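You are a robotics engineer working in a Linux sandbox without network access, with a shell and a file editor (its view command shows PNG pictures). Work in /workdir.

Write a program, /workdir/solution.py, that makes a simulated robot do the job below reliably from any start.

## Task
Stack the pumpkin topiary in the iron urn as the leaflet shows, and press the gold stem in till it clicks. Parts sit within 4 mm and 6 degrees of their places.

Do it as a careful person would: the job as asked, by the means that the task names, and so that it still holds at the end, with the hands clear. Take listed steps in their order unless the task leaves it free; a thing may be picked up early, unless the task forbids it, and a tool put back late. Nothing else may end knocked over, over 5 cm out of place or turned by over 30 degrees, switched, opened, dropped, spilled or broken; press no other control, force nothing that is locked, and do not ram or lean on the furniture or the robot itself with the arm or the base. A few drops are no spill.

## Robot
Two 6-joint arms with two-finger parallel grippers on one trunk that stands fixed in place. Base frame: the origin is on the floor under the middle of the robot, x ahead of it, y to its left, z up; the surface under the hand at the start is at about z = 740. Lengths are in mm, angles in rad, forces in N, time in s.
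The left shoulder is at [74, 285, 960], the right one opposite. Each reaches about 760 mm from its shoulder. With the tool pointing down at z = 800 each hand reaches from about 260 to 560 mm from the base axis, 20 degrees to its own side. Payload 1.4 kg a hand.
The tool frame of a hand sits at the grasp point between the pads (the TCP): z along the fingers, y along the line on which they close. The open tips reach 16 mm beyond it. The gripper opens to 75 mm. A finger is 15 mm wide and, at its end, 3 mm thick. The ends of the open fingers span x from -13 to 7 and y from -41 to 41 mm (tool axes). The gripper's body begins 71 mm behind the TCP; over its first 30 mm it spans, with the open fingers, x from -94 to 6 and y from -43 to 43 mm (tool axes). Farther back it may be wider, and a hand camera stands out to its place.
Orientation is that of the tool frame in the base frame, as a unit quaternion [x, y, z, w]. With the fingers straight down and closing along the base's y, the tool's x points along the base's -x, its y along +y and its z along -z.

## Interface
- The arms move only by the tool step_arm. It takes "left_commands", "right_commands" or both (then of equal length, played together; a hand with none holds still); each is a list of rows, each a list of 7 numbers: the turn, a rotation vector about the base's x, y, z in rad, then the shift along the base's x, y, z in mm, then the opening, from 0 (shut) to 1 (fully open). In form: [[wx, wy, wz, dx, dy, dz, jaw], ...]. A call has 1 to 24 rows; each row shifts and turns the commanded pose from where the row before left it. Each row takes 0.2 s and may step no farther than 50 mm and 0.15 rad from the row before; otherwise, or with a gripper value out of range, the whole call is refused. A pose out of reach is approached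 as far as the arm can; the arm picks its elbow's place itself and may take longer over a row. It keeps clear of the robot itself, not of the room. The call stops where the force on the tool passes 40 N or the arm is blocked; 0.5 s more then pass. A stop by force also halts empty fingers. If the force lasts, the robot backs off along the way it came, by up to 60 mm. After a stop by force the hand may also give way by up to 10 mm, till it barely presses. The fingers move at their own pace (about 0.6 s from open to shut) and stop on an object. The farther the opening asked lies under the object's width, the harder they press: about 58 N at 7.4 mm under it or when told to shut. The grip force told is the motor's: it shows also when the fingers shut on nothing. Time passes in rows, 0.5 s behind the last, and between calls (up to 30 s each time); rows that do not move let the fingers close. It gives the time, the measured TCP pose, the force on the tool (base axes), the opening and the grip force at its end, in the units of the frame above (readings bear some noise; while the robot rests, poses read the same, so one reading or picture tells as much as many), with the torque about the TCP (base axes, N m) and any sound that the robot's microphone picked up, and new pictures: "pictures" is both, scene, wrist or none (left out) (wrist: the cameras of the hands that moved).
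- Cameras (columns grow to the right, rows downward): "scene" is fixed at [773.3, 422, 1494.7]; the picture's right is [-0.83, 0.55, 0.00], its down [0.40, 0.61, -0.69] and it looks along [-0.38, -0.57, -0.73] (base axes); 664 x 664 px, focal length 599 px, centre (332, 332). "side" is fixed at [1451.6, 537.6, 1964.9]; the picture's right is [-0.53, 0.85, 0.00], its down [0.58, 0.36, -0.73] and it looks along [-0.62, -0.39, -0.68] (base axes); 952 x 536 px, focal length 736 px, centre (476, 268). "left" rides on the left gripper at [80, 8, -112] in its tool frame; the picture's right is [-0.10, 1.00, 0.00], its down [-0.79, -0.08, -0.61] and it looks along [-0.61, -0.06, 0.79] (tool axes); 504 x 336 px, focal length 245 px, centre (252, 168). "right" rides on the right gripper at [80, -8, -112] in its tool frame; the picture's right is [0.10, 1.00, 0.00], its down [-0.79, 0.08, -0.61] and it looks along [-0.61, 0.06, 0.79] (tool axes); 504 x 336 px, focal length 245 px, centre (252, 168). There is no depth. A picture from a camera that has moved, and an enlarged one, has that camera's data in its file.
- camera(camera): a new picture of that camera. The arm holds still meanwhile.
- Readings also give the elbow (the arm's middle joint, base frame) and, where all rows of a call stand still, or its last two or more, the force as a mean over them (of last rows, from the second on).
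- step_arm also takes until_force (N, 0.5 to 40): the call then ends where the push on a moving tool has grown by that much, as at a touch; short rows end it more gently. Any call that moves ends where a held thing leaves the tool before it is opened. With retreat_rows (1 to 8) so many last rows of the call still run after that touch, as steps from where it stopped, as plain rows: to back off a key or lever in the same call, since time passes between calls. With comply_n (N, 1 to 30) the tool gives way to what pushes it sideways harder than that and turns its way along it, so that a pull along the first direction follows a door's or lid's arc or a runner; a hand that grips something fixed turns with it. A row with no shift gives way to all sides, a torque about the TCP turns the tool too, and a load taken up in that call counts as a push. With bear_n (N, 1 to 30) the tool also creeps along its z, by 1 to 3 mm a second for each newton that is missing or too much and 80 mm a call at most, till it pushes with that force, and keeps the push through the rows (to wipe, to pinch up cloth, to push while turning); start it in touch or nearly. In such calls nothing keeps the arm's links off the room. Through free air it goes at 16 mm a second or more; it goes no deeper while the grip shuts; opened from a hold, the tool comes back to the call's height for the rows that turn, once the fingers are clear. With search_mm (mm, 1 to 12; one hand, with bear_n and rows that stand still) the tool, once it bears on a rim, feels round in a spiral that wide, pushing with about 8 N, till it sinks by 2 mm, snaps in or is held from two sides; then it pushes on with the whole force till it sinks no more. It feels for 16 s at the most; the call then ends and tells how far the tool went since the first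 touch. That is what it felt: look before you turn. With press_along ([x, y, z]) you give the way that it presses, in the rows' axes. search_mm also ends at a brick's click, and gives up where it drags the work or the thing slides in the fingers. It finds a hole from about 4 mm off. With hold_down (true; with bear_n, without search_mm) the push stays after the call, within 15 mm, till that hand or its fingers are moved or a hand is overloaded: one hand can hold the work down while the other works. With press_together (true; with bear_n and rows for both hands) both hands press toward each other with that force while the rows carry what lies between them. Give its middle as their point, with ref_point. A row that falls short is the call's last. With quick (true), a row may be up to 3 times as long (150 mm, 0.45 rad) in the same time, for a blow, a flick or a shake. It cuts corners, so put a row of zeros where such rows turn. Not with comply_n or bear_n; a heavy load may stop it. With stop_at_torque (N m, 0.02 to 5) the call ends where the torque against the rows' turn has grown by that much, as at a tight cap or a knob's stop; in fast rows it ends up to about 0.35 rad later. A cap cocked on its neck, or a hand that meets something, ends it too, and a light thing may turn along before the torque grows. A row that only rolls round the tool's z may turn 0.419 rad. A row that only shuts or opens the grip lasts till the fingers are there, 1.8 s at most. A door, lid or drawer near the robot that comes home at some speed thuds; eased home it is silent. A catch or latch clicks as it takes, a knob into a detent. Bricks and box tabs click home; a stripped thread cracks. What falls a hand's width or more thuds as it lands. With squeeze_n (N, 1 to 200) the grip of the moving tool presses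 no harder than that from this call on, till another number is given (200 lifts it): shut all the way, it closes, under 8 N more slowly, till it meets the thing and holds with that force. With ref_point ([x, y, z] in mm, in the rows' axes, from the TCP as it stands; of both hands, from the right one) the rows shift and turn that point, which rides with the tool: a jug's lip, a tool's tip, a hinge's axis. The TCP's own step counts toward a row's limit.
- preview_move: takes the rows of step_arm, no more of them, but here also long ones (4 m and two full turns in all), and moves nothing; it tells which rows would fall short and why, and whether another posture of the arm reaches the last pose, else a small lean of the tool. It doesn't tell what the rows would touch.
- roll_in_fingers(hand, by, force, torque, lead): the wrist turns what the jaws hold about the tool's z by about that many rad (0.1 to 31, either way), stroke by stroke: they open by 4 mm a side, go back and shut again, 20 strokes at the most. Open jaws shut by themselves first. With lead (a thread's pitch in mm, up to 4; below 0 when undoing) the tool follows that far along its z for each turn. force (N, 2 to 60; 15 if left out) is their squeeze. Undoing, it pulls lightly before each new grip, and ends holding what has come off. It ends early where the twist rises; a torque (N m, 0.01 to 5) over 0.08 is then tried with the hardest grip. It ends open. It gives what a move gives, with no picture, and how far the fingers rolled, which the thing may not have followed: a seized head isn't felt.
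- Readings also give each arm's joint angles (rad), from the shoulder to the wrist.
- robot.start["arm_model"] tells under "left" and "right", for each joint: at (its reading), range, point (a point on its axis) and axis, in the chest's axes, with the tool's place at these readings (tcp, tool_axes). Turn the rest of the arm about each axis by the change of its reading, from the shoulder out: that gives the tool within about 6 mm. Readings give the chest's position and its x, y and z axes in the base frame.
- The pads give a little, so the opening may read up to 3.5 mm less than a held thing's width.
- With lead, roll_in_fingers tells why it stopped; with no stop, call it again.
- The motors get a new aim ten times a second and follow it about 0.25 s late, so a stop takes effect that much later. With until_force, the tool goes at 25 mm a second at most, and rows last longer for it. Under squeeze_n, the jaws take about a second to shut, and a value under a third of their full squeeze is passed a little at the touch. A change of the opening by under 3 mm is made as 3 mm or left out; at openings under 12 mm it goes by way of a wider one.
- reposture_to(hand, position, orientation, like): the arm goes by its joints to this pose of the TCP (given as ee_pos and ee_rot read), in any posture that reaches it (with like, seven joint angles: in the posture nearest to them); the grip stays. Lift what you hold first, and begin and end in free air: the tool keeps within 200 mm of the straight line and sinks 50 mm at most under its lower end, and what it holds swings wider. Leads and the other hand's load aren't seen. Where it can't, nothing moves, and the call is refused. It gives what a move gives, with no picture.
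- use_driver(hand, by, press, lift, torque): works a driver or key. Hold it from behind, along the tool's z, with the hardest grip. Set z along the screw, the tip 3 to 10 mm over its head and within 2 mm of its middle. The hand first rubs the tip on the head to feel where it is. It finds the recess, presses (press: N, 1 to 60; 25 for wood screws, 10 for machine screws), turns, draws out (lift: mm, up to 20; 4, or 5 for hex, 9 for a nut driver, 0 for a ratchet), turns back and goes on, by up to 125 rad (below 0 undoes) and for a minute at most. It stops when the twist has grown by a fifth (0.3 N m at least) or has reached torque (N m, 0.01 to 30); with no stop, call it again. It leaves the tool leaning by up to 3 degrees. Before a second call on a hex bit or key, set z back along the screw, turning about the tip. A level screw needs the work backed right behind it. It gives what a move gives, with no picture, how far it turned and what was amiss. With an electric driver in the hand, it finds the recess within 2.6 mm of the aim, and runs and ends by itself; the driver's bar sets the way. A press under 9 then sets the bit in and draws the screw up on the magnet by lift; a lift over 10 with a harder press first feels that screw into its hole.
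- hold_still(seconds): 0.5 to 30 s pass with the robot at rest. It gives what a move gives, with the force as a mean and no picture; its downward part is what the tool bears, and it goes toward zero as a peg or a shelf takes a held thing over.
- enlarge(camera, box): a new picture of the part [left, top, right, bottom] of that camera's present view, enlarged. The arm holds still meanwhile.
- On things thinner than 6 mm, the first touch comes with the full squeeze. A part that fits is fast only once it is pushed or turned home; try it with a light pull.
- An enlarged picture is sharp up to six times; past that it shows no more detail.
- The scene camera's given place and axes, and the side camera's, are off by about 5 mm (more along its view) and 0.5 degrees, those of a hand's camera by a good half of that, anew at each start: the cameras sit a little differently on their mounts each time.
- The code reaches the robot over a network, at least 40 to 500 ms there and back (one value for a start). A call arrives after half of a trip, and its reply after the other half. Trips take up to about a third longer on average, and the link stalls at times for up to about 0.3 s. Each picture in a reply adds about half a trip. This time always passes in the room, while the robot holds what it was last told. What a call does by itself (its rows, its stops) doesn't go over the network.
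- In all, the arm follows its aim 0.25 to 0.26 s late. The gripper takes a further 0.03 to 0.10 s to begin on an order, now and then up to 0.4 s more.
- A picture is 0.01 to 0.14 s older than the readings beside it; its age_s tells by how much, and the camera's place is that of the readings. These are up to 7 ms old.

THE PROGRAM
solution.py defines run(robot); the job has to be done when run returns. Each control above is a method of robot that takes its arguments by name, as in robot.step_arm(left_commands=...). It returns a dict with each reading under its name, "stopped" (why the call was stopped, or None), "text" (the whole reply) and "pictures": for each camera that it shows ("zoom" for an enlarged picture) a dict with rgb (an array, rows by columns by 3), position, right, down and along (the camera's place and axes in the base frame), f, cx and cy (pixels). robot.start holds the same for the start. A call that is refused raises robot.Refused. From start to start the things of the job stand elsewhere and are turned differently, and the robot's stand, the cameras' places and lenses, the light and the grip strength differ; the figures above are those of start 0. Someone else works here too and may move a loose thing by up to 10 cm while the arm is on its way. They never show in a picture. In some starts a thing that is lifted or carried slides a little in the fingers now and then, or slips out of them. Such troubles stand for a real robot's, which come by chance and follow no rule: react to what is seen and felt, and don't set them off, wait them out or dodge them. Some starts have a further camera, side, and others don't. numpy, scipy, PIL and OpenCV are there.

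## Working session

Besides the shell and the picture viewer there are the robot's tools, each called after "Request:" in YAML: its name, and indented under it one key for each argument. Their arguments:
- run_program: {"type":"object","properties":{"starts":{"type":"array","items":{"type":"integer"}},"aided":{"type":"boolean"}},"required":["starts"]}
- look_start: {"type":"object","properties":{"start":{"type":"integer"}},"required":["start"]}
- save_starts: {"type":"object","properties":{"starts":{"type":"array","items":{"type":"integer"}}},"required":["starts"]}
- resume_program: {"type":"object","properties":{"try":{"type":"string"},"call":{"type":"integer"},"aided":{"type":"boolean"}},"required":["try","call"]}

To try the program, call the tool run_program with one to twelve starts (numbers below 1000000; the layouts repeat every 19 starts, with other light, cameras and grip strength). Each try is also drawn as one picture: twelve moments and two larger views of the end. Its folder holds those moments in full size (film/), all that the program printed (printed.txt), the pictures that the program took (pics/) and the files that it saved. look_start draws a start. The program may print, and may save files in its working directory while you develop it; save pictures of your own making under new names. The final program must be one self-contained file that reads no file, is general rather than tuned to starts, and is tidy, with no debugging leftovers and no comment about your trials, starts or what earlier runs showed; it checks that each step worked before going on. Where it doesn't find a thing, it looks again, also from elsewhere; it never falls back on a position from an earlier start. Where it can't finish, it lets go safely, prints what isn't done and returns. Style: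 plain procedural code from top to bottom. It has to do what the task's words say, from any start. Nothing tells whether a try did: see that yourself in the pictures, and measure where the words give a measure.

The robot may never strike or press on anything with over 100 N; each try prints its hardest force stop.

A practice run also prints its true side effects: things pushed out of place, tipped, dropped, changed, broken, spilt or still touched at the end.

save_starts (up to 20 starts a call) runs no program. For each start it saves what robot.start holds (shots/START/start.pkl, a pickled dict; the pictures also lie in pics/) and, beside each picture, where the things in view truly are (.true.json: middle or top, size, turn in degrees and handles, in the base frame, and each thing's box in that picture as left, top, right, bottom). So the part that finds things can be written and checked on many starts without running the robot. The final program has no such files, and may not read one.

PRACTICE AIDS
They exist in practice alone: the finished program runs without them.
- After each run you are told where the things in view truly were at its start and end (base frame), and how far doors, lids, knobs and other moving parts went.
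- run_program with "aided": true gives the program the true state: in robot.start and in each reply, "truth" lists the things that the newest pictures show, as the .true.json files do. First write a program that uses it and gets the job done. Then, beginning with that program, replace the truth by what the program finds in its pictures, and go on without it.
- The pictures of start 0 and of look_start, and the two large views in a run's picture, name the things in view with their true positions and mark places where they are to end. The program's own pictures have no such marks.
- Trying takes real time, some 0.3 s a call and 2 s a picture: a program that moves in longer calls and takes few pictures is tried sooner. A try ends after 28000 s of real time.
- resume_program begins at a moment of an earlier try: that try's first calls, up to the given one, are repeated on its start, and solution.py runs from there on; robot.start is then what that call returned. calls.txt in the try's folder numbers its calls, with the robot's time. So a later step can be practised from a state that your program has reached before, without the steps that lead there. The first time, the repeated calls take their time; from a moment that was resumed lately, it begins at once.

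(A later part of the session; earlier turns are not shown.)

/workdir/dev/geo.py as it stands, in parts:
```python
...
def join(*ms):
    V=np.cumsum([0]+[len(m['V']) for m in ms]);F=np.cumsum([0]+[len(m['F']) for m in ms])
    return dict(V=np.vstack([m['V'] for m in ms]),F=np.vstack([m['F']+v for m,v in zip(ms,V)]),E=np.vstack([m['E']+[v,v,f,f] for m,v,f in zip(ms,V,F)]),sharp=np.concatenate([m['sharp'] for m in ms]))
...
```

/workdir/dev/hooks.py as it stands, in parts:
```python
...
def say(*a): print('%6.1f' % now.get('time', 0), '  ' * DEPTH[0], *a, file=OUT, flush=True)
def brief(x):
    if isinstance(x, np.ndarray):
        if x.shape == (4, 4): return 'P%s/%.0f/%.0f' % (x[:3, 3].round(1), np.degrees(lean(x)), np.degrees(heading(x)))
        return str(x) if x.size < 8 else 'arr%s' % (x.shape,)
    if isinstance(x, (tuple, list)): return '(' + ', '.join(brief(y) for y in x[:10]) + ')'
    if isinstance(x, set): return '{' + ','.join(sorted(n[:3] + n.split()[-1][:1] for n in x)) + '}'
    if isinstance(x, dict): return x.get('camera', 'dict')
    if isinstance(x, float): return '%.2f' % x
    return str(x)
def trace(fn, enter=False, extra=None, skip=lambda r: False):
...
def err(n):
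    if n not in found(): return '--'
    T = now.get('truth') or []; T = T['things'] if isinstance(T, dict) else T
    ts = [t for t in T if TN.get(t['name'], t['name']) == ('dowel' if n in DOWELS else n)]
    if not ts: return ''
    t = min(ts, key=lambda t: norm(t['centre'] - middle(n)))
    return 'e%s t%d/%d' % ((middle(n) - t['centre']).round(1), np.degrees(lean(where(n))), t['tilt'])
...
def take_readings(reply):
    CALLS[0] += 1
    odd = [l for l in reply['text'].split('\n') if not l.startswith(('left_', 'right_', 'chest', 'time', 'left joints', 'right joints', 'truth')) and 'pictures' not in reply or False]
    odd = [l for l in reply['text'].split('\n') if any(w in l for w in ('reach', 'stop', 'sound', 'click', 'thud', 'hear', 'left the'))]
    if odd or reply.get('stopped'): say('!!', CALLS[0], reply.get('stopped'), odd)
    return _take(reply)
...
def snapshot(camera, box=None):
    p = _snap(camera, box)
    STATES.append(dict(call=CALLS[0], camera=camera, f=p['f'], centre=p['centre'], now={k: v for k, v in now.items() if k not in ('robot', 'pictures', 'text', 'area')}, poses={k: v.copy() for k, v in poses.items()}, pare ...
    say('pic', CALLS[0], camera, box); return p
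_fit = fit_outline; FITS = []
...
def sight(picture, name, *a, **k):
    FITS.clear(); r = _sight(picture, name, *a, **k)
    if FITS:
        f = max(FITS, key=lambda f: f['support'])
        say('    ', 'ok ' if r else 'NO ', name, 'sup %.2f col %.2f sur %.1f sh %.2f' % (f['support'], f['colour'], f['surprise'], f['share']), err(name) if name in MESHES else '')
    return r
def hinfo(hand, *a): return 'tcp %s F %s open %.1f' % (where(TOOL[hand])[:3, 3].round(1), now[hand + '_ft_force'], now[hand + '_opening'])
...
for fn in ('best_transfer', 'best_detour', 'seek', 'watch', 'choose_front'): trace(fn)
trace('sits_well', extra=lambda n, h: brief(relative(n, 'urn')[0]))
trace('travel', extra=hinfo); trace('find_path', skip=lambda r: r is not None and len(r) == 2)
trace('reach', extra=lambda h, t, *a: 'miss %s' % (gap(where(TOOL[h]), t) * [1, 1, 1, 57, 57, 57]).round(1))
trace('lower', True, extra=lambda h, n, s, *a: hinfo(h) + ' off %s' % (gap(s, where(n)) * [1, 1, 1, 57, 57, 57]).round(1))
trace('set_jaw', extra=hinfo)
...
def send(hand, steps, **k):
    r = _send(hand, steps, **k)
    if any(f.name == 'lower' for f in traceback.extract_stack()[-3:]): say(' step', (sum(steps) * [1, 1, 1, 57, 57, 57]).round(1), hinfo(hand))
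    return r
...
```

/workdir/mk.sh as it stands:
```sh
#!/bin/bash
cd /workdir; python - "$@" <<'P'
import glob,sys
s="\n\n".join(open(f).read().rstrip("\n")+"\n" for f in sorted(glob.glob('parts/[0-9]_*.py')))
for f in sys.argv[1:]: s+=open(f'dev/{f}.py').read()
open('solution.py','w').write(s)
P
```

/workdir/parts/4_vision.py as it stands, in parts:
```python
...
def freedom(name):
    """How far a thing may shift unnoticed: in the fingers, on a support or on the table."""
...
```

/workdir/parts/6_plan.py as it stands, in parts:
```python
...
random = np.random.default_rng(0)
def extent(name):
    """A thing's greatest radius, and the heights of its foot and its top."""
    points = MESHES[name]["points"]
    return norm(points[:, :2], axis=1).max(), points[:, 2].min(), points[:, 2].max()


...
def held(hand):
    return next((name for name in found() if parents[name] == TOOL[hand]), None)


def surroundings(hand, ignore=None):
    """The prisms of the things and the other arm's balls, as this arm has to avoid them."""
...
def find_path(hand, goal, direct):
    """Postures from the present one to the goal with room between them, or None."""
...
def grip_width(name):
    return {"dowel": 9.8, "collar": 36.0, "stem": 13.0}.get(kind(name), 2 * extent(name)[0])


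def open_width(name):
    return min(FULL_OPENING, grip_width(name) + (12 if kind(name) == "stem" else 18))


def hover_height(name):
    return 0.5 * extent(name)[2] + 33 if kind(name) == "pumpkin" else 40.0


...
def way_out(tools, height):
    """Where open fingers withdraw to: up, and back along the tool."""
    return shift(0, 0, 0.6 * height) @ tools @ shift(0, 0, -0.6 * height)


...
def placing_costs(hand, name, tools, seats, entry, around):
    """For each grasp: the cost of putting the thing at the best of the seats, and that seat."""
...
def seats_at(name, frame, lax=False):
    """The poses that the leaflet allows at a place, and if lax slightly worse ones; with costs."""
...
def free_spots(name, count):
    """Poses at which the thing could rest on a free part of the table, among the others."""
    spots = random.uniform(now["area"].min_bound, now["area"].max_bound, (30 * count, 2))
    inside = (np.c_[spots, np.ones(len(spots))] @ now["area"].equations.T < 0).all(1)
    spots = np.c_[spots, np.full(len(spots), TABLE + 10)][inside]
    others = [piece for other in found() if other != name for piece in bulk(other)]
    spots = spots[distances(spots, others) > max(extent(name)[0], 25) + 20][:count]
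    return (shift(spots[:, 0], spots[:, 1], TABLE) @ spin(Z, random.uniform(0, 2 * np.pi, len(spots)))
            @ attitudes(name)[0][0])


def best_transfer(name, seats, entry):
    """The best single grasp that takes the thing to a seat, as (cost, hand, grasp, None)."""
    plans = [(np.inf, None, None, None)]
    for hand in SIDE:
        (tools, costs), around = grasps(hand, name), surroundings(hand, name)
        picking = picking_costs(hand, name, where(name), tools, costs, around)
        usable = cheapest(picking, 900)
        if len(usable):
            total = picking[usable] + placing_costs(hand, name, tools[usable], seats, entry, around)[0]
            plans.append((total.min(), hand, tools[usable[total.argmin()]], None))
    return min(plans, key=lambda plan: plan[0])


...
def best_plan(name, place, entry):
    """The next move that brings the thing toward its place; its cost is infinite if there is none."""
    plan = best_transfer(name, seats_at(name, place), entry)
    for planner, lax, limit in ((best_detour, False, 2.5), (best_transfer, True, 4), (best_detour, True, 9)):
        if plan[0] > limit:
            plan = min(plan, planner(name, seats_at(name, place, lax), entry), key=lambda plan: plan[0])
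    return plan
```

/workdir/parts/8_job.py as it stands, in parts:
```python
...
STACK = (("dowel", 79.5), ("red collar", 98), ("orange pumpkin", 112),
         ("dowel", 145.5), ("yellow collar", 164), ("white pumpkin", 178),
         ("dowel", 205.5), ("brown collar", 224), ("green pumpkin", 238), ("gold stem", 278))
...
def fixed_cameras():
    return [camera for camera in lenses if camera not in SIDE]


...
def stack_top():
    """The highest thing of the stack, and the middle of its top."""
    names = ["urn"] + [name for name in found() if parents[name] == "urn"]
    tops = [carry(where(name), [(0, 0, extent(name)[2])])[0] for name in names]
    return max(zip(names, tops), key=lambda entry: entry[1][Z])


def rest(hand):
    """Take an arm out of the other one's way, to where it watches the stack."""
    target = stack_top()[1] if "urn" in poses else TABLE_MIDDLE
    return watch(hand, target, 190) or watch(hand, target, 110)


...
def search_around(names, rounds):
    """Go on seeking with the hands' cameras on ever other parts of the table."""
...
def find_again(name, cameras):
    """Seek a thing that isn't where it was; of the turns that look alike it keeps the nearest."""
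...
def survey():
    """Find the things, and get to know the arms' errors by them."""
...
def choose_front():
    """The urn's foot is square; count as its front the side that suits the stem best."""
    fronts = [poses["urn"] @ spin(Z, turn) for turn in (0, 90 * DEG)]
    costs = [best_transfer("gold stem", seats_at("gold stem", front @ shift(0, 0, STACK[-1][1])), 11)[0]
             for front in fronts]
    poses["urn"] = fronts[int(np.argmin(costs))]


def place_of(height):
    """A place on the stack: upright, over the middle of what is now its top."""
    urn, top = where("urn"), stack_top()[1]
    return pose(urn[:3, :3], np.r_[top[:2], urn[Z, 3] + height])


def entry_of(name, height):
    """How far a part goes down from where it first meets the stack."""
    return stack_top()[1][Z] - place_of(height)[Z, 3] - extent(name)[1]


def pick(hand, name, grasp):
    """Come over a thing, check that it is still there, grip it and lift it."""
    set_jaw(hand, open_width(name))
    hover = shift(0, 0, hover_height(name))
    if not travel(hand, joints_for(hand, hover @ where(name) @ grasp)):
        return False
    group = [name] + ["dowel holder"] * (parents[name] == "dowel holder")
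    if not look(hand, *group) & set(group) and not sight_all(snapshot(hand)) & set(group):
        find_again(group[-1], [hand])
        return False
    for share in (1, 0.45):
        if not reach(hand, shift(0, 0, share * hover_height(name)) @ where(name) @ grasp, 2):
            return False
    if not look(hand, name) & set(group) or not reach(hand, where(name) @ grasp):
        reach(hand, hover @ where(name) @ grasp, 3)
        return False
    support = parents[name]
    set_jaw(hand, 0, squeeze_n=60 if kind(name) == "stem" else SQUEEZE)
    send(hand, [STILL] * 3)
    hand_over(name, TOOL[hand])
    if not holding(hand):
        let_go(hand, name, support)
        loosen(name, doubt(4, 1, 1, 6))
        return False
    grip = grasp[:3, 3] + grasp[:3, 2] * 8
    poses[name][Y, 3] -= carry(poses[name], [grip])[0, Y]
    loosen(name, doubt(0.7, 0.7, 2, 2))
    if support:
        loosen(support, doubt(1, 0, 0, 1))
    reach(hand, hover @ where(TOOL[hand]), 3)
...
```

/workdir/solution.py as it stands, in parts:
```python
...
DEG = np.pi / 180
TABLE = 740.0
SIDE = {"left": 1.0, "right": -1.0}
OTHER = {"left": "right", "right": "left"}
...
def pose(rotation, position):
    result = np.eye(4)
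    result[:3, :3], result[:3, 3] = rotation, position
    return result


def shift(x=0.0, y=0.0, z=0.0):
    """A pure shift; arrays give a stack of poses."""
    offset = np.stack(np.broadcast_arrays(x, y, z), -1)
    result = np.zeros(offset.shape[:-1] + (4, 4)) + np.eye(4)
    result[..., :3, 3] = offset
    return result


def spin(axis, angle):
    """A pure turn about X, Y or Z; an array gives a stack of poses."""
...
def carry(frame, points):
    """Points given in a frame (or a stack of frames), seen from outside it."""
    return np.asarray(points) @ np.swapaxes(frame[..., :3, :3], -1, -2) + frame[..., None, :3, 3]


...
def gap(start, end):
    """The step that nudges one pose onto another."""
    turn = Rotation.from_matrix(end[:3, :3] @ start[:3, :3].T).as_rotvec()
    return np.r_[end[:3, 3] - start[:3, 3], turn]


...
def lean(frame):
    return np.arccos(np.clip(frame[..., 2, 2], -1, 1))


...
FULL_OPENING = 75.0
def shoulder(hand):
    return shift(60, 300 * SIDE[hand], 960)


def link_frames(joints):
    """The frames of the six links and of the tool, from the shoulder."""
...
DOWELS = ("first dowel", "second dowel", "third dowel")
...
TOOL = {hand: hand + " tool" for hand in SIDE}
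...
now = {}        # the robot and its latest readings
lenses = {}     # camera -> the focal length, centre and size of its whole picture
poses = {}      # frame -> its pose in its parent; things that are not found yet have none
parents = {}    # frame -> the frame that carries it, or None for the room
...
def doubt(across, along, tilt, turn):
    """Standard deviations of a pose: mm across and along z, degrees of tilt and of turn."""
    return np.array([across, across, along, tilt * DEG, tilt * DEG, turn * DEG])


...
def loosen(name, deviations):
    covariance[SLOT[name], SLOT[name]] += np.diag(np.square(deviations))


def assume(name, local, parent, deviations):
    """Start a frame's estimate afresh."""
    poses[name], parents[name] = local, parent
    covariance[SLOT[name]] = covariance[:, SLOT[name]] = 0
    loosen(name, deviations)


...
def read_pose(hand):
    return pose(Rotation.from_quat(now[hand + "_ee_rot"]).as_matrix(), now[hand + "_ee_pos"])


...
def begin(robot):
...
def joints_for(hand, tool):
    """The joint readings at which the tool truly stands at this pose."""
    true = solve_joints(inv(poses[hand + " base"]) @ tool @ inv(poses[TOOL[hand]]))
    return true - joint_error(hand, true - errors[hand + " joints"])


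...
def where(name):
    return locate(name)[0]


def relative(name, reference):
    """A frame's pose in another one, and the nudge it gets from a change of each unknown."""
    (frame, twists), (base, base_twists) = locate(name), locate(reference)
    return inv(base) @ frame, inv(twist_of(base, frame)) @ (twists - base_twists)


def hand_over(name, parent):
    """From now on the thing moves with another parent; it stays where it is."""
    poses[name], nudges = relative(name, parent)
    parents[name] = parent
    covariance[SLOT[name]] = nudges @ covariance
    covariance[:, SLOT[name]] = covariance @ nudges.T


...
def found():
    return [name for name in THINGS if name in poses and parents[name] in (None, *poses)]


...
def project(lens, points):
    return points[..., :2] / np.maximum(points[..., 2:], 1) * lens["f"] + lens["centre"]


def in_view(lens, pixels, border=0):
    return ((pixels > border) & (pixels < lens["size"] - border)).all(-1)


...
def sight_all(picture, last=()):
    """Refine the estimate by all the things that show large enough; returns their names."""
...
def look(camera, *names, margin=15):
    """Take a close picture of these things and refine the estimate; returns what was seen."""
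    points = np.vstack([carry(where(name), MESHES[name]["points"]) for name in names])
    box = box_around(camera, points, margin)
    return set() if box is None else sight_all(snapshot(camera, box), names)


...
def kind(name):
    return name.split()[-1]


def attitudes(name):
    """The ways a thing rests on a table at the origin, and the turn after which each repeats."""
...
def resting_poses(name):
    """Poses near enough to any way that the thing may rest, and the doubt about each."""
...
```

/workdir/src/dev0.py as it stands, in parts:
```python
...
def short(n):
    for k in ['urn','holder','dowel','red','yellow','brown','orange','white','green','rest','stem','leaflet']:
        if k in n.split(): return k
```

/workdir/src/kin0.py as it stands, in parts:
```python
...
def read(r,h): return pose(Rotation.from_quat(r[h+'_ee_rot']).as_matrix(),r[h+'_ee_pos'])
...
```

```bash
cd /workdir && cat > parts/7_move.py <<'P'
# ---------------------------------------------------------------- moving

STILL = np.zeros(6)


def send(hand, steps, pace=48.0, **options):
    """Move the commanded pose by these steps; False if the arm was stopped or fell short."""
    if not np.isfinite(steps).all():
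        return False
    rows = []
    for step in steps:
        count = int(max(norm(step[:3]) / pace, norm(step[3:]) / min(0.145, pace / 180))) + 1
        row = np.r_[step[3:] / count, step[:3] / count, now[hand + " jaw"] / FULL_OPENING]
        rows += [row.tolist()] * count
    for first in range(0, len(rows), 24):
        commands = {hand + "_commands": rows[first:first + 24]}
        reply = take_readings(now["robot"].step_arm(**commands, **options))
        now["clicked"] = now["clicked"] or "click" in reply["text"]
        if reply["stopped"] or "out of reach" in reply["text"]:
            return False
    return True


def set_jaw(hand, opening, **options):
    if abs(opening - now[hand + " jaw"]) > 1 or options:
        now[hand + " jaw"] = opening
        send(hand, [STILL] * 4, **options)


def travel(hand, goal):
    """Bring the arm to a posture along a free path, starting and stopping gently."""
    for direct in (True, False, False):
        path = find_path(hand, goal, direct) if np.isfinite(goal).all() else None
        if path is None:
            continue
        tools = [read_pose(hand)]
        for start, end in zip(path, path[1:]):
            probe = link_frames(np.linspace(start, end, 9))[:, 6]
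            steps = np.array([gap(a, b) for a, b in zip(probe, probe[1:])])
            rows = 8 * np.maximum(norm(steps[:, :3], axis=1) / 26, norm(steps[:, 3:], axis=1) / 0.09)
            share = (1 - np.cos(np.linspace(0, np.pi, int(rows.max()) + 3)[1:, None])) / 2
            tools += list(shoulder(hand) @ link_frames(start + share * (end - start))[:, 6])
        if send(hand, [gap(a, b) for a, b in zip(tools, tools[1:])] + [STILL]):
            return True
        if now["stopped"]:
            break
    return False


def step_to(hand, tool):
    """The step from the arm's reading to where the tool truly stands at this pose."""
    joints = joints_for(hand, tool)
    if not np.isfinite(joints).all():
        return np.full(6, np.nan)
    return gap(read_pose(hand), shoulder(hand) @ link_frames(joints)[6])


def ease_off(hand, pushed):
    """Take back a push, all but what the joints' friction holds."""
    if norm(pushed[:3]) > 9:
        send(hand, [-pushed * (1 - 3 / norm(pushed[:3]))], pace=8)


def reach(hand, tool, tolerance=0.7):
    """Move the tool straight to a pose nearby, and make up for friction and sag."""
    pushed = np.zeros(6)
    for count in range(9):
        step = step_to(hand, tool)
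        if norm(step[:3] * (1, 1, 0.6)) < tolerance and norm(step[3:]) < tolerance * DEG:
            return True
        if count == 8 or (count and norm((pushed + step)[:3]) > 15 + tolerance):
            break
        pushed += step * bool(count)
        if not send(hand, [step] if count else [step, STILL], pace=9):
            return False
    if pushed[:3] @ step[:3] > 0.7 * norm(pushed[:3]):
        ease_off(hand, pushed)
    return norm(step[:3]) < 2 + tolerance


def holding(hand):
    """Whether the fingers stand apart by about the width of what they took."""
    name = held(hand)
    return name is not None and 0.6 < now[hand + "_opening"] / grip_width(name) < 1.35


def tool_for(name, frame, height=0.0):
    """Where the tool has to be for the thing that it holds to stand this high over a pose."""
    return shift(0, 0, height) @ frame @ inv(poses[name])


def height_over(name, seat):
    return where(name)[Z, 3] - seat[Z, 3]


def lower(hand, name, seat, entry, to_click=False):
    """Let a held thing down onto its seat, or press it in till it clicks; tells if it got there."""
    pushed, now["clicked"] = np.zeros(6), False
    for _ in range(60):
        height = height_over(name, seat)
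        entered = height < entry - 3
        stride = 5.0 if entered or height > entry + 7 else 2.0
        if to_click and entered:
            done = now["clicked"] or now[hand + "_ft_force"][Z] > 33 or pushed[Z] < -80 or height < -10
        else:
            done, stride = height < 0.9 or pushed[Z] < -14, np.clip(height - 0.3, 1.5, stride)
        if done or not holding(hand):
            break
        aside = step_to(hand, tool_for(name, seat, height)) * (0.6 if entered else 1.0)
        step = aside + step_to(hand, shift(0, 0, -stride) @ where(TOOL[hand]))
        before = read_pose(hand)
        if not send(hand, [step / 2] * 2):
            pushed[:] = 0
            break
        pushed += step - gap(before, read_pose(hand))
    home = now["clicked"] if to_click else height_over(name, seat) < 2.5
    ease_off(hand, pushed)
    return home and holding(hand)


def let_go(hand, name, parent):
    """Open the fingers and withdraw them from a thing, which now belongs to its parent."""
    hand_over(name, parent)
    set_jaw(hand, open_width(name))
    reach(hand, way_out(where(TOOL[hand]), hover_height(name)), 3)
P
python - <<'P'
s=open('/workdir/parts/6_plan.py').read()
a=s.index('    return (shift(spots[:, 0], spots[:, 1], TABLE)'); b=s.index('def best_transfer')
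s=s[:a]+'''    rests = np.array([attitude for attitude, _ in attitudes(name)])
    return (shift(spots[:, 0], spots[:, 1], TABLE) @ spin(Z, random.uniform(0, 2 * np.pi, len(spots)))
            @ rests[random.integers(len(rests), size=len(spots))])


'''+s[b:]
open('/workdir/parts/6_plan.py','w').write(s)
s=open('/workdir/parts/8_job.py').read()
a=s.index('def place_of')
s=s[:a]+'''def place_of(height):
    """A place on the stack: upright, over the middle of what is now its top."""
    urn, top = where("urn"), stack_top()[1]
    return pose(urn[:3, :3], np.r_[top[:2], urn[Z, 3] + height])


def entry_of(name, height):
    """How far a part goes down from where it first meets the stack."""
    top = max([extent("urn")[2]] + [below + extent(DOWELS[0] if part == "dowel" else part)[2]
                                    for part, below in STACK if below < height])
    return top - height - extent(name)[1]


def pick(hand, name, grasp):
    """Come over a thing, check that it is still there, grip it and lift it."""
    set_jaw(hand, open_width(name))
    hover = shift(0, 0, hover_height(name))
    if not travel(hand, joints_for(hand, hover @ where(name) @ grasp)):
        return False
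    group = [name] + ["dowel holder"] * (parents[name] == "dowel holder")
    if not look(hand, *group) & set(group) and not sight_all(snapshot(hand)) & set(group):
        find_again(group[-1], [hand])
        return False
    for share, tolerance in ((1, 4), (0.45, 2)):
        if not reach(hand, shift(0, 0, share * hover_height(name)) @ where(name) @ grasp, tolerance):
            return False
    if not look(hand, name) & set(group) or not reach(hand, where(name) @ grasp):
        reach(hand, hover @ where(name) @ grasp, 3)
        return False
    support = parents[name]
    set_jaw(hand, 0, squeeze_n=60 if kind(name) == "stem" else 40)
    send(hand, [STILL] * 3)
    hand_over(name, TOOL[hand])
    if not holding(hand):
        let_go(hand, name, support)
        loosen(name, doubt(4, 1, 1, 6))
        return False
    grip = grasp[:3, 3] + grasp[:3, 2] * 8
    poses[name][Y, 3] -= carry(poses[name], [grip])[0, Y]
    loosen(name, freedom(name) * (0.8 if kind(name) == "stem" else 0.35))
    if support:
        loosen(support, doubt(1, 0, 0, 1))
    reach(hand, hover @ where(TOOL[hand]), 3)
    return holding(hand)


def lay_down(hand, name, spot, drop=0.0):
    """Put what the hand holds on the table; it may be let go a little above it."""
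    if not travel(hand, joints_for(hand, tool_for(name, spot, drop + 30))) or not holding(hand):
        return False
    loosen(name, freedom(name) / 2)
    look(hand, name)
    if not reach(hand, tool_for(name, spot, drop + 8), 2):
        return False
    lower(hand, name, shift(0, 0, drop) @ spot, -9)
    if not holding(hand):
        return False
    let_go(hand, name, None)
    settled = pose(spot[:3, :3], np.r_[poses[name][:2, 3], spot[Z, 3]])
    assume(name, settled, None, resting_poses(name)[1] * (0.3, 0.3, 1, 1, 1, 1))
    look(hand, name)
    return True


def put_aside(hand):
    """Free a hand of what it holds, on the handiest free spot; forget what it has lost."""
    name = held(hand)
    send(hand, [STILL] * 4)
    for drop in (0, 0, 4, 4, 12, 30):
        if holding(hand):
            spots = free_spots(name, 400)
            seats = shift(0, 0, drop) @ spots, norm(spots[:, :3, 3] - where(name)[:3, 3], axis=1) / 300
            cost, seat = placing_costs(hand, name, inv(poses[name])[None], seats, 0, surroundings(hand))
            if np.isfinite(cost[0]) and lay_down(hand, name, shift(0, 0, -drop) @ seat[0], drop):
                return
    if not holding(hand):
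        del poses[name]
        set_jaw(hand, FULL_OPENING)


def cross_check(hand, *names):
    """See these things from the hand and from elsewhere, till two cameras have shown each."""
    counts = dict.fromkeys(names, 0)
    for camera in [hand, OTHER[hand]] + fixed_cameras():
        if min(counts.values()) < 2:
            for name in look(camera, *names) & set(names):
                counts[name] += 1
    return counts


def line_up(hand, name, height):
    """Hold a part just over its place, by what the cameras show; returns its seat, or None."""
    base, entry, clearance = stack_top()[0], entry_of(name, height), 14
    for _ in range(4):
        frames, penalties = seats_at(name, place_of(height), lax=True)
        penalties = penalties + [0.3 * norm(gap(where(name), frame)[3:]) for frame in frames]
        cost, seat = placing_costs(hand, name, inv(poses[name])[None], (frames, penalties), entry,
                                   surroundings(hand, base))
        if not np.isfinite(cost[0]):
            return None
        turn, tool = inv(place_of(height)) @ seat[0], tool_for(name, seat[0], entry + clearance)
        step = gap(where(TOOL[hand]), tool)
        if norm(step[:3]) + 150 * norm(step[3:]) > 30:
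            travel(hand, joints_for(hand, tool))
        if not holding(hand) or not reach(hand, tool, 2 if clearance > 5 else 1):
            return None
        loosen(name, freedom(name) * (0.5 if clearance > 5 else 0.15))
        views = cross_check(hand, name, base)
        if not views[base]:
            find_again("urn", [OTHER[hand]])
        if not views[name] or not views[base]:
            return None
        miss = gap(where(name), place_of(height) @ turn)
        if clearance <= 5 and norm(miss[:2]) < 2.5 and norm(miss[3:]) < 3 * DEG:
            break
        clearance = 5 if norm(miss[:2]) < 7 and norm(miss[3:]) < 5 * DEG else 14
    return place_of(height) @ turn


def unsettle():
    """A touch may shift and turn whatever is on the stack."""
    loosen("urn", doubt(0.3, 0, 0, 0.3))
    for name in found():
        if parents[name] == "urn":
            loosen(name, doubt(0.7, 0.1, 0.5, 2.5))


def centre(hand, name, seat):
    """Bring a part that is on the stack onto the urn's axis, so that the play doesn't add up."""
    offset = where("urn")[:2, 3] - seat[:2, 3]
    reach(hand, tool_for(name, shift(*offset) @ seat, 0.8), 0.6)


def centre_top(hand):
    """By the stem that has clicked in, bring the top of the stack onto the urn's axis."""
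    for _ in range(3):
        loosen("gold stem", freedom("gold stem") / 3)
        cross_check(hand, "gold stem", "green pumpkin")
        offset = where("urn")[:2, 3] - where("gold stem")[:2, 3]
        if norm(offset) < 1:
            return
        reach(hand, shift(*offset) @ where(TOOL[hand]), 0.6)
        unsettle()


def insert(hand, name, height):
    """Set a held part on the stack; if it doesn't go down all the way, lift it and aim anew."""
    stem, entry = kind(name) == "stem", entry_of(name, height)
    for _ in range(5):
        if not holding(hand) or "urn" not in poses:
            break
        seat = line_up(hand, name, height)
        if seat is None or not reach(hand, tool_for(name, seat, entry + 3.5), 0.6):
            continue
        home = lower(hand, name, seat, entry, to_click=stem)
        unsettle()
        if home:
            centre_top(hand) if stem else centre(hand, name, seat)
            let_go(hand, name, "urn")
            poses[name][Z, 3] = height
            loosen(name, doubt(0.5, 1.0, 1.5, 2))
            return True
        reach(hand, shift(0, 0, entry + 12 - height_over(name, seat)) @ where(TOOL[hand]), 3)
    return False


def misfit(name, height):
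    """How far a part is from its place, as a share of the 4 mm and 6 degrees allowed."""
    frame = relative(name, "urn")[0]
    return max(norm(frame[:3, 3] - (0, 0, height)) / 4, lean(frame) / (6 * DEG))


def watch_stack():
    """Keep both hands' cameras on the stack as it grows."""
    for hand in SIDE:
        points = carry(inv(where(hand)), stack_top()[1] + [(0, 0, -20), (0, 0, 50)])
        if not in_view(lenses[hand], project(lenses[hand], points), 25).all():
            rest(hand)


def add_part(name, height):
    """Bring one part to its place, and see that it sits there."""
    allowed = 0.75
    for _ in range(10):
        for lost in [thing for thing in ("urn", "dowel holder", name) if thing not in poses]:
            if not find_again(lost, list(SIDE)) and search_around([lost], 3):
                return False
        watch_stack()
        cost, hand, grasp, spot = best_plan(name, place_of(height), entry_of(name, height))
        if not np.isfinite(cost):
            for hand in SIDE:
                rest(hand)
                sight_all(snapshot(hand))
            continue
        moved = pick(hand, name, grasp) and (insert(hand, name, height) if spot is None
                                             else lay_down(hand, name, spot))
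        if not moved:
            now["failed"].setdefault((hand, name), []).append(grasp)
        if held(hand):
            put_aside(hand)
        if held(hand):
            return False
        stacked = moved and spot is None
        views = cross_check(hand, name)[name] if stacked else 0
        rest(hand)
        if stacked and kind(name) == "stem":
            return True
        if stacked and not views and not cross_check(hand, name)[name]:
            del poses[name]
        elif stacked and misfit(name, height) < allowed:
            return True
        elif stacked:
            allowed = min(allowed + 0.15, 1)
    return False


def handiest_dowel(height):
    loose = [name for name in DOWELS if name in found() and parents[name] != "urn"]
    seats = seats_at("dowel", place_of(height))
    return min(loose, key=lambda name: best_transfer(name, seats, entry_of(name, height))[0])


def run(robot):
    begin(robot)
    now.update({hand + " jaw": FULL_OPENING for hand in SIDE}, clicked=False, failed={})
    missing = survey()
    if missing:
        print("Not done: nothing is stacked, as these were not found:", ", ".join(missing))
        return
    choose_front()
    heights = {}
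    for number, (part, height) in enumerate(STACK):
        name = handiest_dowel(height) if part == "dowel" else part
        if not add_part(name, height):
            print("Not done:", ", ".join(part for part, _ in STACK[number:]))
            return
        heights[name] = height
    shown = [name for name in heights if name not in DOWELS]
    for camera in lenses:
        look(camera, "urn", *shown)
    askew = [name for name in shown if misfit(name, heights[name]) > 1]
    if askew:
        print("Not done: the stem has clicked in, but these sit askew:", ", ".join(askew))
    else:
        print("The topiary is stacked and the stem has clicked in.")
'''
open('/workdir/parts/8_job.py','w').write(s)
s=open('/workdir/dev/hooks.py').read()
s=s.replace("trace('sits_well', extra=lambda n, h: brief(relative(n, 'urn')[0]))","trace('misfit', extra=lambda n, h: brief(relative(n, 'urn')[0]) + ' ' + err(n))\ntrace('cross_check'); trace('centre', True); trace('centre_top', True)")
s=s.replace("if isinstance(x, dict): return x.get('camera', 'dict')","if isinstance(x, dict): return x.get('camera') or str(list(x.values()))[:40]")
s=s.replace("trace('lower', True, extra=lambda h, n, s, *a: hinfo(h) + ' off %s' % (gap(s, where(n)) * [1, 1, 1, 57, 57, 57]).round(1))","SEAT = []\ndef off(): return ' off %s' % (gap(SEAT[1], where(SEAT[0])) * [1, 1, 1, 57, 57, 57]).round(1)\n_lower = lower\ndef lower(h, n, s, *a, **k):\n    SEAT[:] = n, s\n    return _lower(h, n, s, *a, **k)\ntrace('lower', True, extra=lambda h, n, s, *a: off())")
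s=s.replace("say(' step', (sum(steps) * [1, 1, 1, 57, 57, 57]).round(1), hinfo(hand))","say(' step', (sum(steps) * [1, 1, 1, 57, 57, 57]).round(1), 'F', now[hand + '_ft_force'], off())")
s=s.replace("""        f = max(FITS, key=lambda f: f['support'])
        say('    ', 'ok ' if r else 'NO ', name,""","""        f = max(FITS, key=lambda f: f['support'])
        say('    ', 'ok ' if r else 'NO ', name, '+' * (len(FITS) > 1),""")
s=s.replace("    say('pic', CALLS[0], camera, box); return p","    if 'area' in now: STATES[-1]['area_pts'] = now['area'].points\n    say('pic', CALLS[0], camera, box); return p")
open('/workdir/dev/hooks.py','w').write(s)
P
./mk.sh hooks && python -c "
import ast;ast.parse(open('solution.py').read())" && (python -m pyflakes solution.py 2>/dev/null | head; cat dev/p1.py | head -40)
```

```text
exec(open('/workdir/dev/lib.py').read())
places=leaflet_places()
def setup(s,side=1):
    R=Fake(load_start(s));begin(R);pic=snapshot('scene');ev=leaflet_evidence(pic,places)
    assume('leaflet',places[ev.argmax()],None,doubt(1,1,1,1));d=0
    for t in shot_truth(s):
        n=tname(t);T=shift(*t['centre'][:2],t['foot_top_z'][0])@spin(Z,t['yaw']*DEG)
        if n=='dowel': n=DOWELS[d];d+=1
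        if n=='gold stem': T=shift(*t['centre'][:2],740)@spin(Z,(t['yaw']+8)*DEG)@attitudes(n)[0][0]
        if n!='leaflet': assume(n,T,None,doubt(1,1,1,1))
    now['failed']={}
    now["area"] = ConvexHull([where(name)[:2, 3] for name in found()])
def setq(h,q):
    T=shoulder(h)@link_frames(q)[6];now[h+'_ee_pos']=T[:3,3];now[h+'_ee_rot']=Rotation.from_matrix(T[:3,:3]).as_quat()
    a=q*(-SIDE[h],1,1,1,SIDE[h],SIDE[h])+(0,0,0,0,np.pi/2,0);now[h+'_joint angles']=[a[0],a[1],0,*a[2:]]
PATHS=[]
def travel(h,q):
    p=find_path(h,q,True);PATHS.append(len(p) if p else 0)
    if p: setq(h,q)
    else:
        balls=np.r_[arm_balls(h,now[h+'_opening']),load_balls(h)];J=np.linspace(read_joints(h),q,12);c,r=clearances(h,J,balls,surroundings(h))
        print('\n',h,J[0],J[-1]);[print(r[i].min().round(),balls[r[i].argmin()],c[i,r[i].argmin()].round()) for i in range(12)]
    return bool(p)
if __name__=='__main__':
  for s in map(int,sys.argv[1:]):
    setup(s);out=[];t0=time.time();PATHS.clear()
    ok=[rest(h) for h in SIDE];print(s,ok,where('urn')[:2,3],[where(h)[:3,3].round() for h in SIDE],end='')
    choose_front()
    for n,z in STACK:
        if n=='dowel': n=handiest_dowel(z)
        o=n[:3]
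        for k in range(3):
            c,h,g,spot=best_plan(n,place_of(z),entry_of(n,z))
            o+=' %s%.1f/%d'%(h[0],c,np.degrees(np.arccos(-g[2,2]))) if h and c<99 else ' ----'
            if not c<99: break
            a=travel(h,joints_for(h,shift(0,0,hover_height(n))@where(n)@g));assume(n,inv(g),TOOL[h],doubt(1,1,1,1))
            e=entry_of(n,z) if spot is None else 16
            seat=spot if spot is not None else placing_costs(h,n,g[None],seats_at(n,place_of(z),True),e,surroundings(h))[1][0]
            b=travel(h,joints_for(h,shift(0,0,e+14)@seat@g));assume(n,seat,None,doubt(1,1,1,1));setq(h,joints_for(h,way_out(seat@g,hover_height(n))))
            if spot is None: hand_over(n,'urn')
```

Request:
run_program:
  starts: [1,2,5,7,8,12]
  aided: true

```text
start 1: the program ran to its end; ended at 1049 s after 623 calls; force stops 0; side effects: none; picture: runs/012_start1/film.png
truly, at the start (base frame, mm): iron topiary urn middle [424.0, 82.0, 789.0], turned 126.0 degrees; dowel middle [396.0, -149.0, 769.0], turned -75.0 degrees; red leaf collar middle [657.0, 86.0, 747.0], turned 108.0 degrees; large orange stacking pumpkin middle [610.0, -151.0, 766.0], turned -116.0 degrees; dowel middle [410.0, -203.0, 769.0], turned -75.0 degrees; yellow leaf collar middle [559.0, 431.0, 747.0], turned 139.0 degrees; medium white stacking pumpkin middle [543.0, 71.0, 763.0], turned -81.0 degrees; dowel middle [424.0, -256.0, 769.0], turned -75.0 degrees; brown leaf collar middle [476.0, 241.0, 747.0], turned 49.0 degrees; small green stacking pumpkin middle [502.0, -91.0, 760.0], turned 175.0 degrees; gold stem middle [565.0, -29.0, 748.0], turned 161.0 degrees; dowel holder middle [410.0, -203.0, 751.0], turned -75.0 degrees; stem rest middle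 [510.0, -280.0, 748.0], turned -90.0 degrees
truly, at the end (base frame, mm): iron topiary urn middle [424.0, 82.0, 789.0], turned 126.0 degrees; dowel middle [425.0, 82.0, 910.0], turned -72.0 degrees; red leaf collar middle [425.0, 82.0, 845.0], turned 96.0 degrees; large orange stacking pumpkin middle [426.0, 82.0, 878.0], turned -106.0 degrees; dowel middle [425.0, 82.0, 844.0], turned -66.0 degrees; yellow leaf collar middle [425.0, 82.0, 911.0], turned 96.0 degrees; medium white stacking pumpkin middle [424.0, 83.0, 941.0], turned -70.0 degrees; dowel middle [424.0, 83.0, 969.0], turned -54.0 degrees; brown leaf collar middle [424.0, 82.0, 971.0], turned 36.0 degrees; small green stacking pumpkin middle [424.0, 83.0, 998.0], turned -179.0 degrees; gold stem middle [564.0, -28.0, 748.0], turned 163.0 degrees; dowel holder middle [407.0, -204.0, 751.0], turned -75.0 degrees; stem rest middle [510.0, -280.0, 748.0], turned -90.0 degrees
Not done: gold stem

start 2: the program ran to its end; ended at 1246 s after 1121 calls; force stops 0; side effects: none; picture: runs/012_start2/film.png
truly, at the start (base frame, mm): iron topiary urn middle [406.0, 93.0, 789.0], turned 145.0 degrees; dowel middle [423.0, -77.0, 769.0], turned -96.0 degrees; red leaf collar middle [427.0, 260.0, 747.0], turned -177.0 degrees; large orange stacking pumpkin middle [587.0, -74.0, 766.0], turned -82.0 degrees; dowel middle [417.0, -132.0, 769.0], turned -96.0 degrees; yellow leaf collar middle [577.0, 507.0, 747.0], turned 90.0 degrees; medium white stacking pumpkin middle [497.0, -148.0, 763.0], turned 91.0 degrees; dowel middle [412.0, -186.0, 769.0], turned -96.0 degrees; brown leaf collar middle [577.0, 371.0, 747.0], turned -55.0 degrees; small green stacking pumpkin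 middle [638.0, -161.0, 760.0], turned -108.0 degrees; gold stem middle [455.0, -299.0, 748.0], turned -163.0 degrees; dowel holder middle [417.0, -132.0, 751.0], turned -96.0 degrees; stem rest middle [510.0, -230.0, 748.0], turned -90.0 degrees
truly, at the end (base frame, mm): iron topiary urn middle [430.0, 64.0, 786.0], turned 112.0 degrees; red leaf collar middle [450.0, 5.0, 791.0], turned -159.0 degrees; large orange stacking pumpkin middle [455.0, -29.0, 787.0], turned 23.0 degrees; dowel middle [474.0, -80.0, 758.0], turned -67.0 degrees; yellow leaf collar middle [480.0, -93.0, 772.0], turned 74.0 degrees; medium white stacking pumpkin middle [563.0, -200.0, 763.0], turned -3.0 degrees; dowel middle [641.0, -362.0, 745.0], turned -114.0 degrees; brown leaf collar middle [628.0, -234.0, 747.0], turned 128.0 degrees; small green stacking pumpkin middle [585.0, -140.0, 763.0], turned -2.0 degrees; gold stem middle [581.0, -109.0, 750.0], turned 156.0 degrees; dowel holder middle [416.0, -132.0, 751.0], turned -95.0 degrees; stem rest middle [510.0, -230.0, 748.0], turned -90.0 degrees
Not done: gold stem

start 5: the program ran to its end; ended at 824 s after 582 calls; force stops 0; side effects: tp stem is still touched; tp dowel1 does not stay where it was left; tp dowel2 does not stay where it was left; tp pumpkin2 does not stay where it was left; tp ring2 does not stay where it was left; tp pumpkin1 does not stay where it was left; picture: runs/012_start5/film.png
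truly, at the start (base frame, mm): iron topiary urn middle [334.0, 111.0, 789.0], turned -118.0 degrees; dowel middle [386.0, -92.0, 769.0], turned -92.0 degrees; red leaf collar middle [384.0, 423.0, 747.0], turned -91.0 degrees; large orange stacking pumpkin middle [508.0, -202.0, 766.0], turned -90.0 degrees; dowel middle [384.0, -147.0, 769.0], turned -92.0 degrees; yellow leaf collar middle [560.0, 423.0, 747.0], turned -47.0 degrees; medium white stacking pumpkin middle [374.0, -20.0, 763.0], turned -83.0 degrees; dowel middle [382.0, -202.0, 769.0], turned -92.0 degrees; brown leaf collar middle [539.0, 237.0, 747.0], turned 178.0 degrees; small green stacking pumpkin middle [565.0, 80.0, 760.0], turned -156.0 degrees; gold stem middle [489.0, -28.0, 748.0], turned 87.0 degrees; stem rest middle [410.0, -280.0, 748.0], turned -90.0 degrees; dowel holder middle [384.0, -147.0, 751.0], turned -92.0 degrees
truly, at the end (base frame, mm): iron topiary urn middle [334.0, 111.0, 789.0], turned -118.0 degrees; red leaf collar middle [336.0, 111.0, 845.0], turned -145.0 degrees; large orange stacking pumpkin middle [345.0, 118.0, 882.0], turned -51.0 degrees; dowel middle [382.0, 186.0, 941.0], turned -34.0 degrees; yellow leaf collar middle [359.0, 132.0, 911.0], turned -71.0 degrees; medium white stacking pumpkin middle [372.0, 159.0, 932.0], turned -30.0 degrees; brown leaf collar middle [382.0, 186.0, 941.0], turned 162.0 degrees; small green stacking pumpkin middle [388.0, 214.0, 949.0], turned -165.0 degrees; gold stem middle [387.0, 247.0, 958.0], turned -179.0 degrees; topiary leaflet middle [771.0, 99.0, 873.0], turned -89.0 degrees; dowel holder middle [382.0, -148.0, 751.0], turned -91.0 degrees
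Not done: gold stem

start 7: the program ran to its end; ended at 711 s after 507 calls; force stops 0; side effects: none; picture: runs/012_start7/film.png
truly, at the start (base frame, mm): iron topiary urn middle [469.0, 87.0, 789.0], turned 150.0 degrees; dowel middle [390.0, -115.0, 769.0], turned -73.0 degrees; red leaf collar middle [593.0, 408.0, 747.0], turned 56.0 degrees; large orange stacking pumpkin middle [577.0, -284.0, 766.0], turned -99.0 degrees; dowel middle [406.0, -167.0, 769.0], turned -73.0 degrees; yellow leaf collar middle [392.0, 431.0, 747.0], turned 160.0 degrees; medium white stacking pumpkin middle [326.0, 18.0, 763.0], turned -53.0 degrees; dowel middle [422.0, -220.0, 769.0], turned -73.0 degrees; brown leaf collar middle [386.0, 286.0, 747.0], turned -35.0 degrees; small green stacking pumpkin middle [269.0, -91.0, 760.0], turned -11.0 degrees; gold stem middle [563.0, -76.0, 748.0], turned 5.0 degrees; stem rest middle [410.0, -330.0, 748.0], turned -90.0 degrees; dowel holder middle [406.0, -167.0, 751.0], turned -73.0 degrees
truly, at the end (base frame, mm): iron topiary urn middle [469.0, 87.0, 789.0], turned 150.0 degrees; dowel middle [469.0, 88.0, 844.0], turned -75.0 degrees; red leaf collar middle [470.0, 88.0, 845.0], turned 30.0 degrees; large orange stacking pumpkin middle [469.0, 89.0, 878.0], turned -64.0 degrees; dowel middle [469.0, 89.0, 910.0], turned -73.0 degrees; yellow leaf collar middle [470.0, 89.0, 911.0], turned 150.0 degrees; medium white stacking pumpkin middle [469.0, 88.0, 941.0], turned -29.0 degrees; dowel middle [421.0, -221.0, 769.0], turned -72.0 degrees; brown leaf collar middle [386.0, 286.0, 747.0], turned -35.0 degrees; small green stacking pumpkin middle [269.0, -91.0, 760.0], turned -11.0 degrees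; gold stem middle [563.0, -76.0, 748.0], turned 5.0 degrees; dowel holder middle [405.0, -168.0, 751.0], turned -72.0 degrees; stem rest middle [410.0, -330.0, 748.0], turned -90.0 degrees
Not done: dowel, brown collar, green pumpkin, gold stem

start 8: the program ran to its end; ended at 804 s after 709 calls; force stops 0; side effects: tp stem is still touched; picture: runs/012_start8/film.png
truly, at the start (base frame, mm): iron topiary urn middle [352.0, 31.0, 789.0], turned 104.0 degrees; dowel middle [324.0, -91.0, 769.0], turned -80.0 degrees; red leaf collar middle [389.0, 205.0, 747.0], turned 67.0 degrees; large orange stacking pumpkin middle [619.0, -150.0, 766.0], turned -87.0 degrees; dowel middle [334.0, -145.0, 769.0], turned -80.0 degrees; yellow leaf collar middle [359.0, 467.0, 747.0], turned 40.0 degrees; medium white stacking pumpkin middle [580.0, 88.0, 763.0], turned -176.0 degrees; dowel middle [344.0, -199.0, 769.0], turned -80.0 degrees; brown leaf collar middle [572.0, 295.0, 747.0], turned -98.0 degrees; small green stacking pumpkin middle [531.0, 18.0, 760.0], turned 4.0 degrees; gold stem middle [272.0, -117.0, 748.0], turned 88.0 degrees; dowel holder middle [334.0, -145.0, 751.0], turned -80.0 degrees; stem rest middle [410.0, -230.0, 748.0], turned -90.0 degrees
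truly, at the end (base frame, mm): iron topiary urn middle [276.0, -18.0, 789.0], turned 85.0 degrees; dowel middle [505.0, -137.0, 759.0], turned 52.0 degrees; red leaf collar middle [293.0, -228.0, 790.0], turned -88.0 degrees; large orange stacking pumpkin middle [332.0, -228.0, 794.0], turned 97.0 degrees; dowel middle [296.0, -228.0, 791.0], turned 90.0 degrees; yellow leaf collar middle [509.0, -135.0, 764.0], turned -14.0 degrees; medium white stacking pumpkin middle [593.0, 157.0, 763.0], turned 5.0 degrees; dowel middle [297.0, 535.0, 745.0], turned 106.0 degrees; brown leaf collar middle [385.0, 57.0, 747.0], turned -36.0 degrees; small green stacking pumpkin middle [276.0, -16.0, 1023.0], turned -91.0 degrees; gold stem middle [276.0, -13.0, 1057.0], turned 94.0 degrees; dowel holder middle [328.0, -148.0, 751.0], turned -76.0 degrees; stem rest middle [410.0, -230.0, 748.0], turned -90.0 degrees
Not done: gold stem

start 12: the program ran to its end; ended at 1264 s after 801 calls; force stops 0; side effects: none; picture: runs/012_start12/film.png
truly, at the start (base frame, mm): iron topiary urn middle [515.0, 83.0, 789.0], turned 95.0 degrees; dowel middle [246.0, -60.0, 769.0], turned -61.0 degrees; red leaf collar middle [264.0, 197.0, 747.0], turned 30.0 degrees; large orange stacking pumpkin middle [403.0, -160.0, 766.0], turned -123.0 degrees; dowel middle [272.0, -108.0, 769.0], turned -61.0 degrees; yellow leaf collar middle [472.0, 449.0, 747.0], turned 113.0 degrees; medium white stacking pumpkin middle [389.0, 88.0, 763.0], turned 76.0 degrees; dowel middle [299.0, -156.0, 769.0], turned -61.0 degrees; brown leaf collar middle [419.0, 275.0, 747.0], turned 36.0 degrees; small green stacking pumpkin middle [286.0, 68.0, 760.0], turned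 -116.0 degrees; gold stem middle [388.0, -2.0, 748.0], turned -89.0 degrees; dowel holder middle [272.0, -108.0, 751.0], turned -61.0 degrees; stem rest middle [360.0, -280.0, 748.0], turned -90.0 degrees
truly, at the end (base frame, mm): iron topiary urn middle [515.0, 83.0, 789.0], turned 95.0 degrees; dowel middle [517.0, 83.0, 844.0], turned -52.0 degrees; red leaf collar middle [517.0, 82.0, 845.0], turned -25.0 degrees; large orange stacking pumpkin middle [518.0, 82.0, 878.0], turned -119.0 degrees; dowel middle [517.0, 83.0, 910.0], turned -40.0 degrees; yellow leaf collar middle [517.0, 82.0, 911.0], turned 95.0 degrees; medium white stacking pumpkin middle [517.0, 84.0, 941.0], turned 45.0 degrees; dowel middle [518.0, 83.0, 969.0], turned -80.0 degrees; brown leaf collar middle [518.0, 82.0, 971.0], turned 36.0 degrees; small green stacking pumpkin middle [519.0, 83.0, 998.0], turned -119.0 degrees; gold stem middle [471.0, 171.0, 748.0], turned 83.0 degrees; dowel holder middle [269.0, -105.0, 751.0], turned -62.0 degrees; stem rest middle [360.0, -280.0, 748.0], turned -90.0 degrees
Not done: gold stem
```

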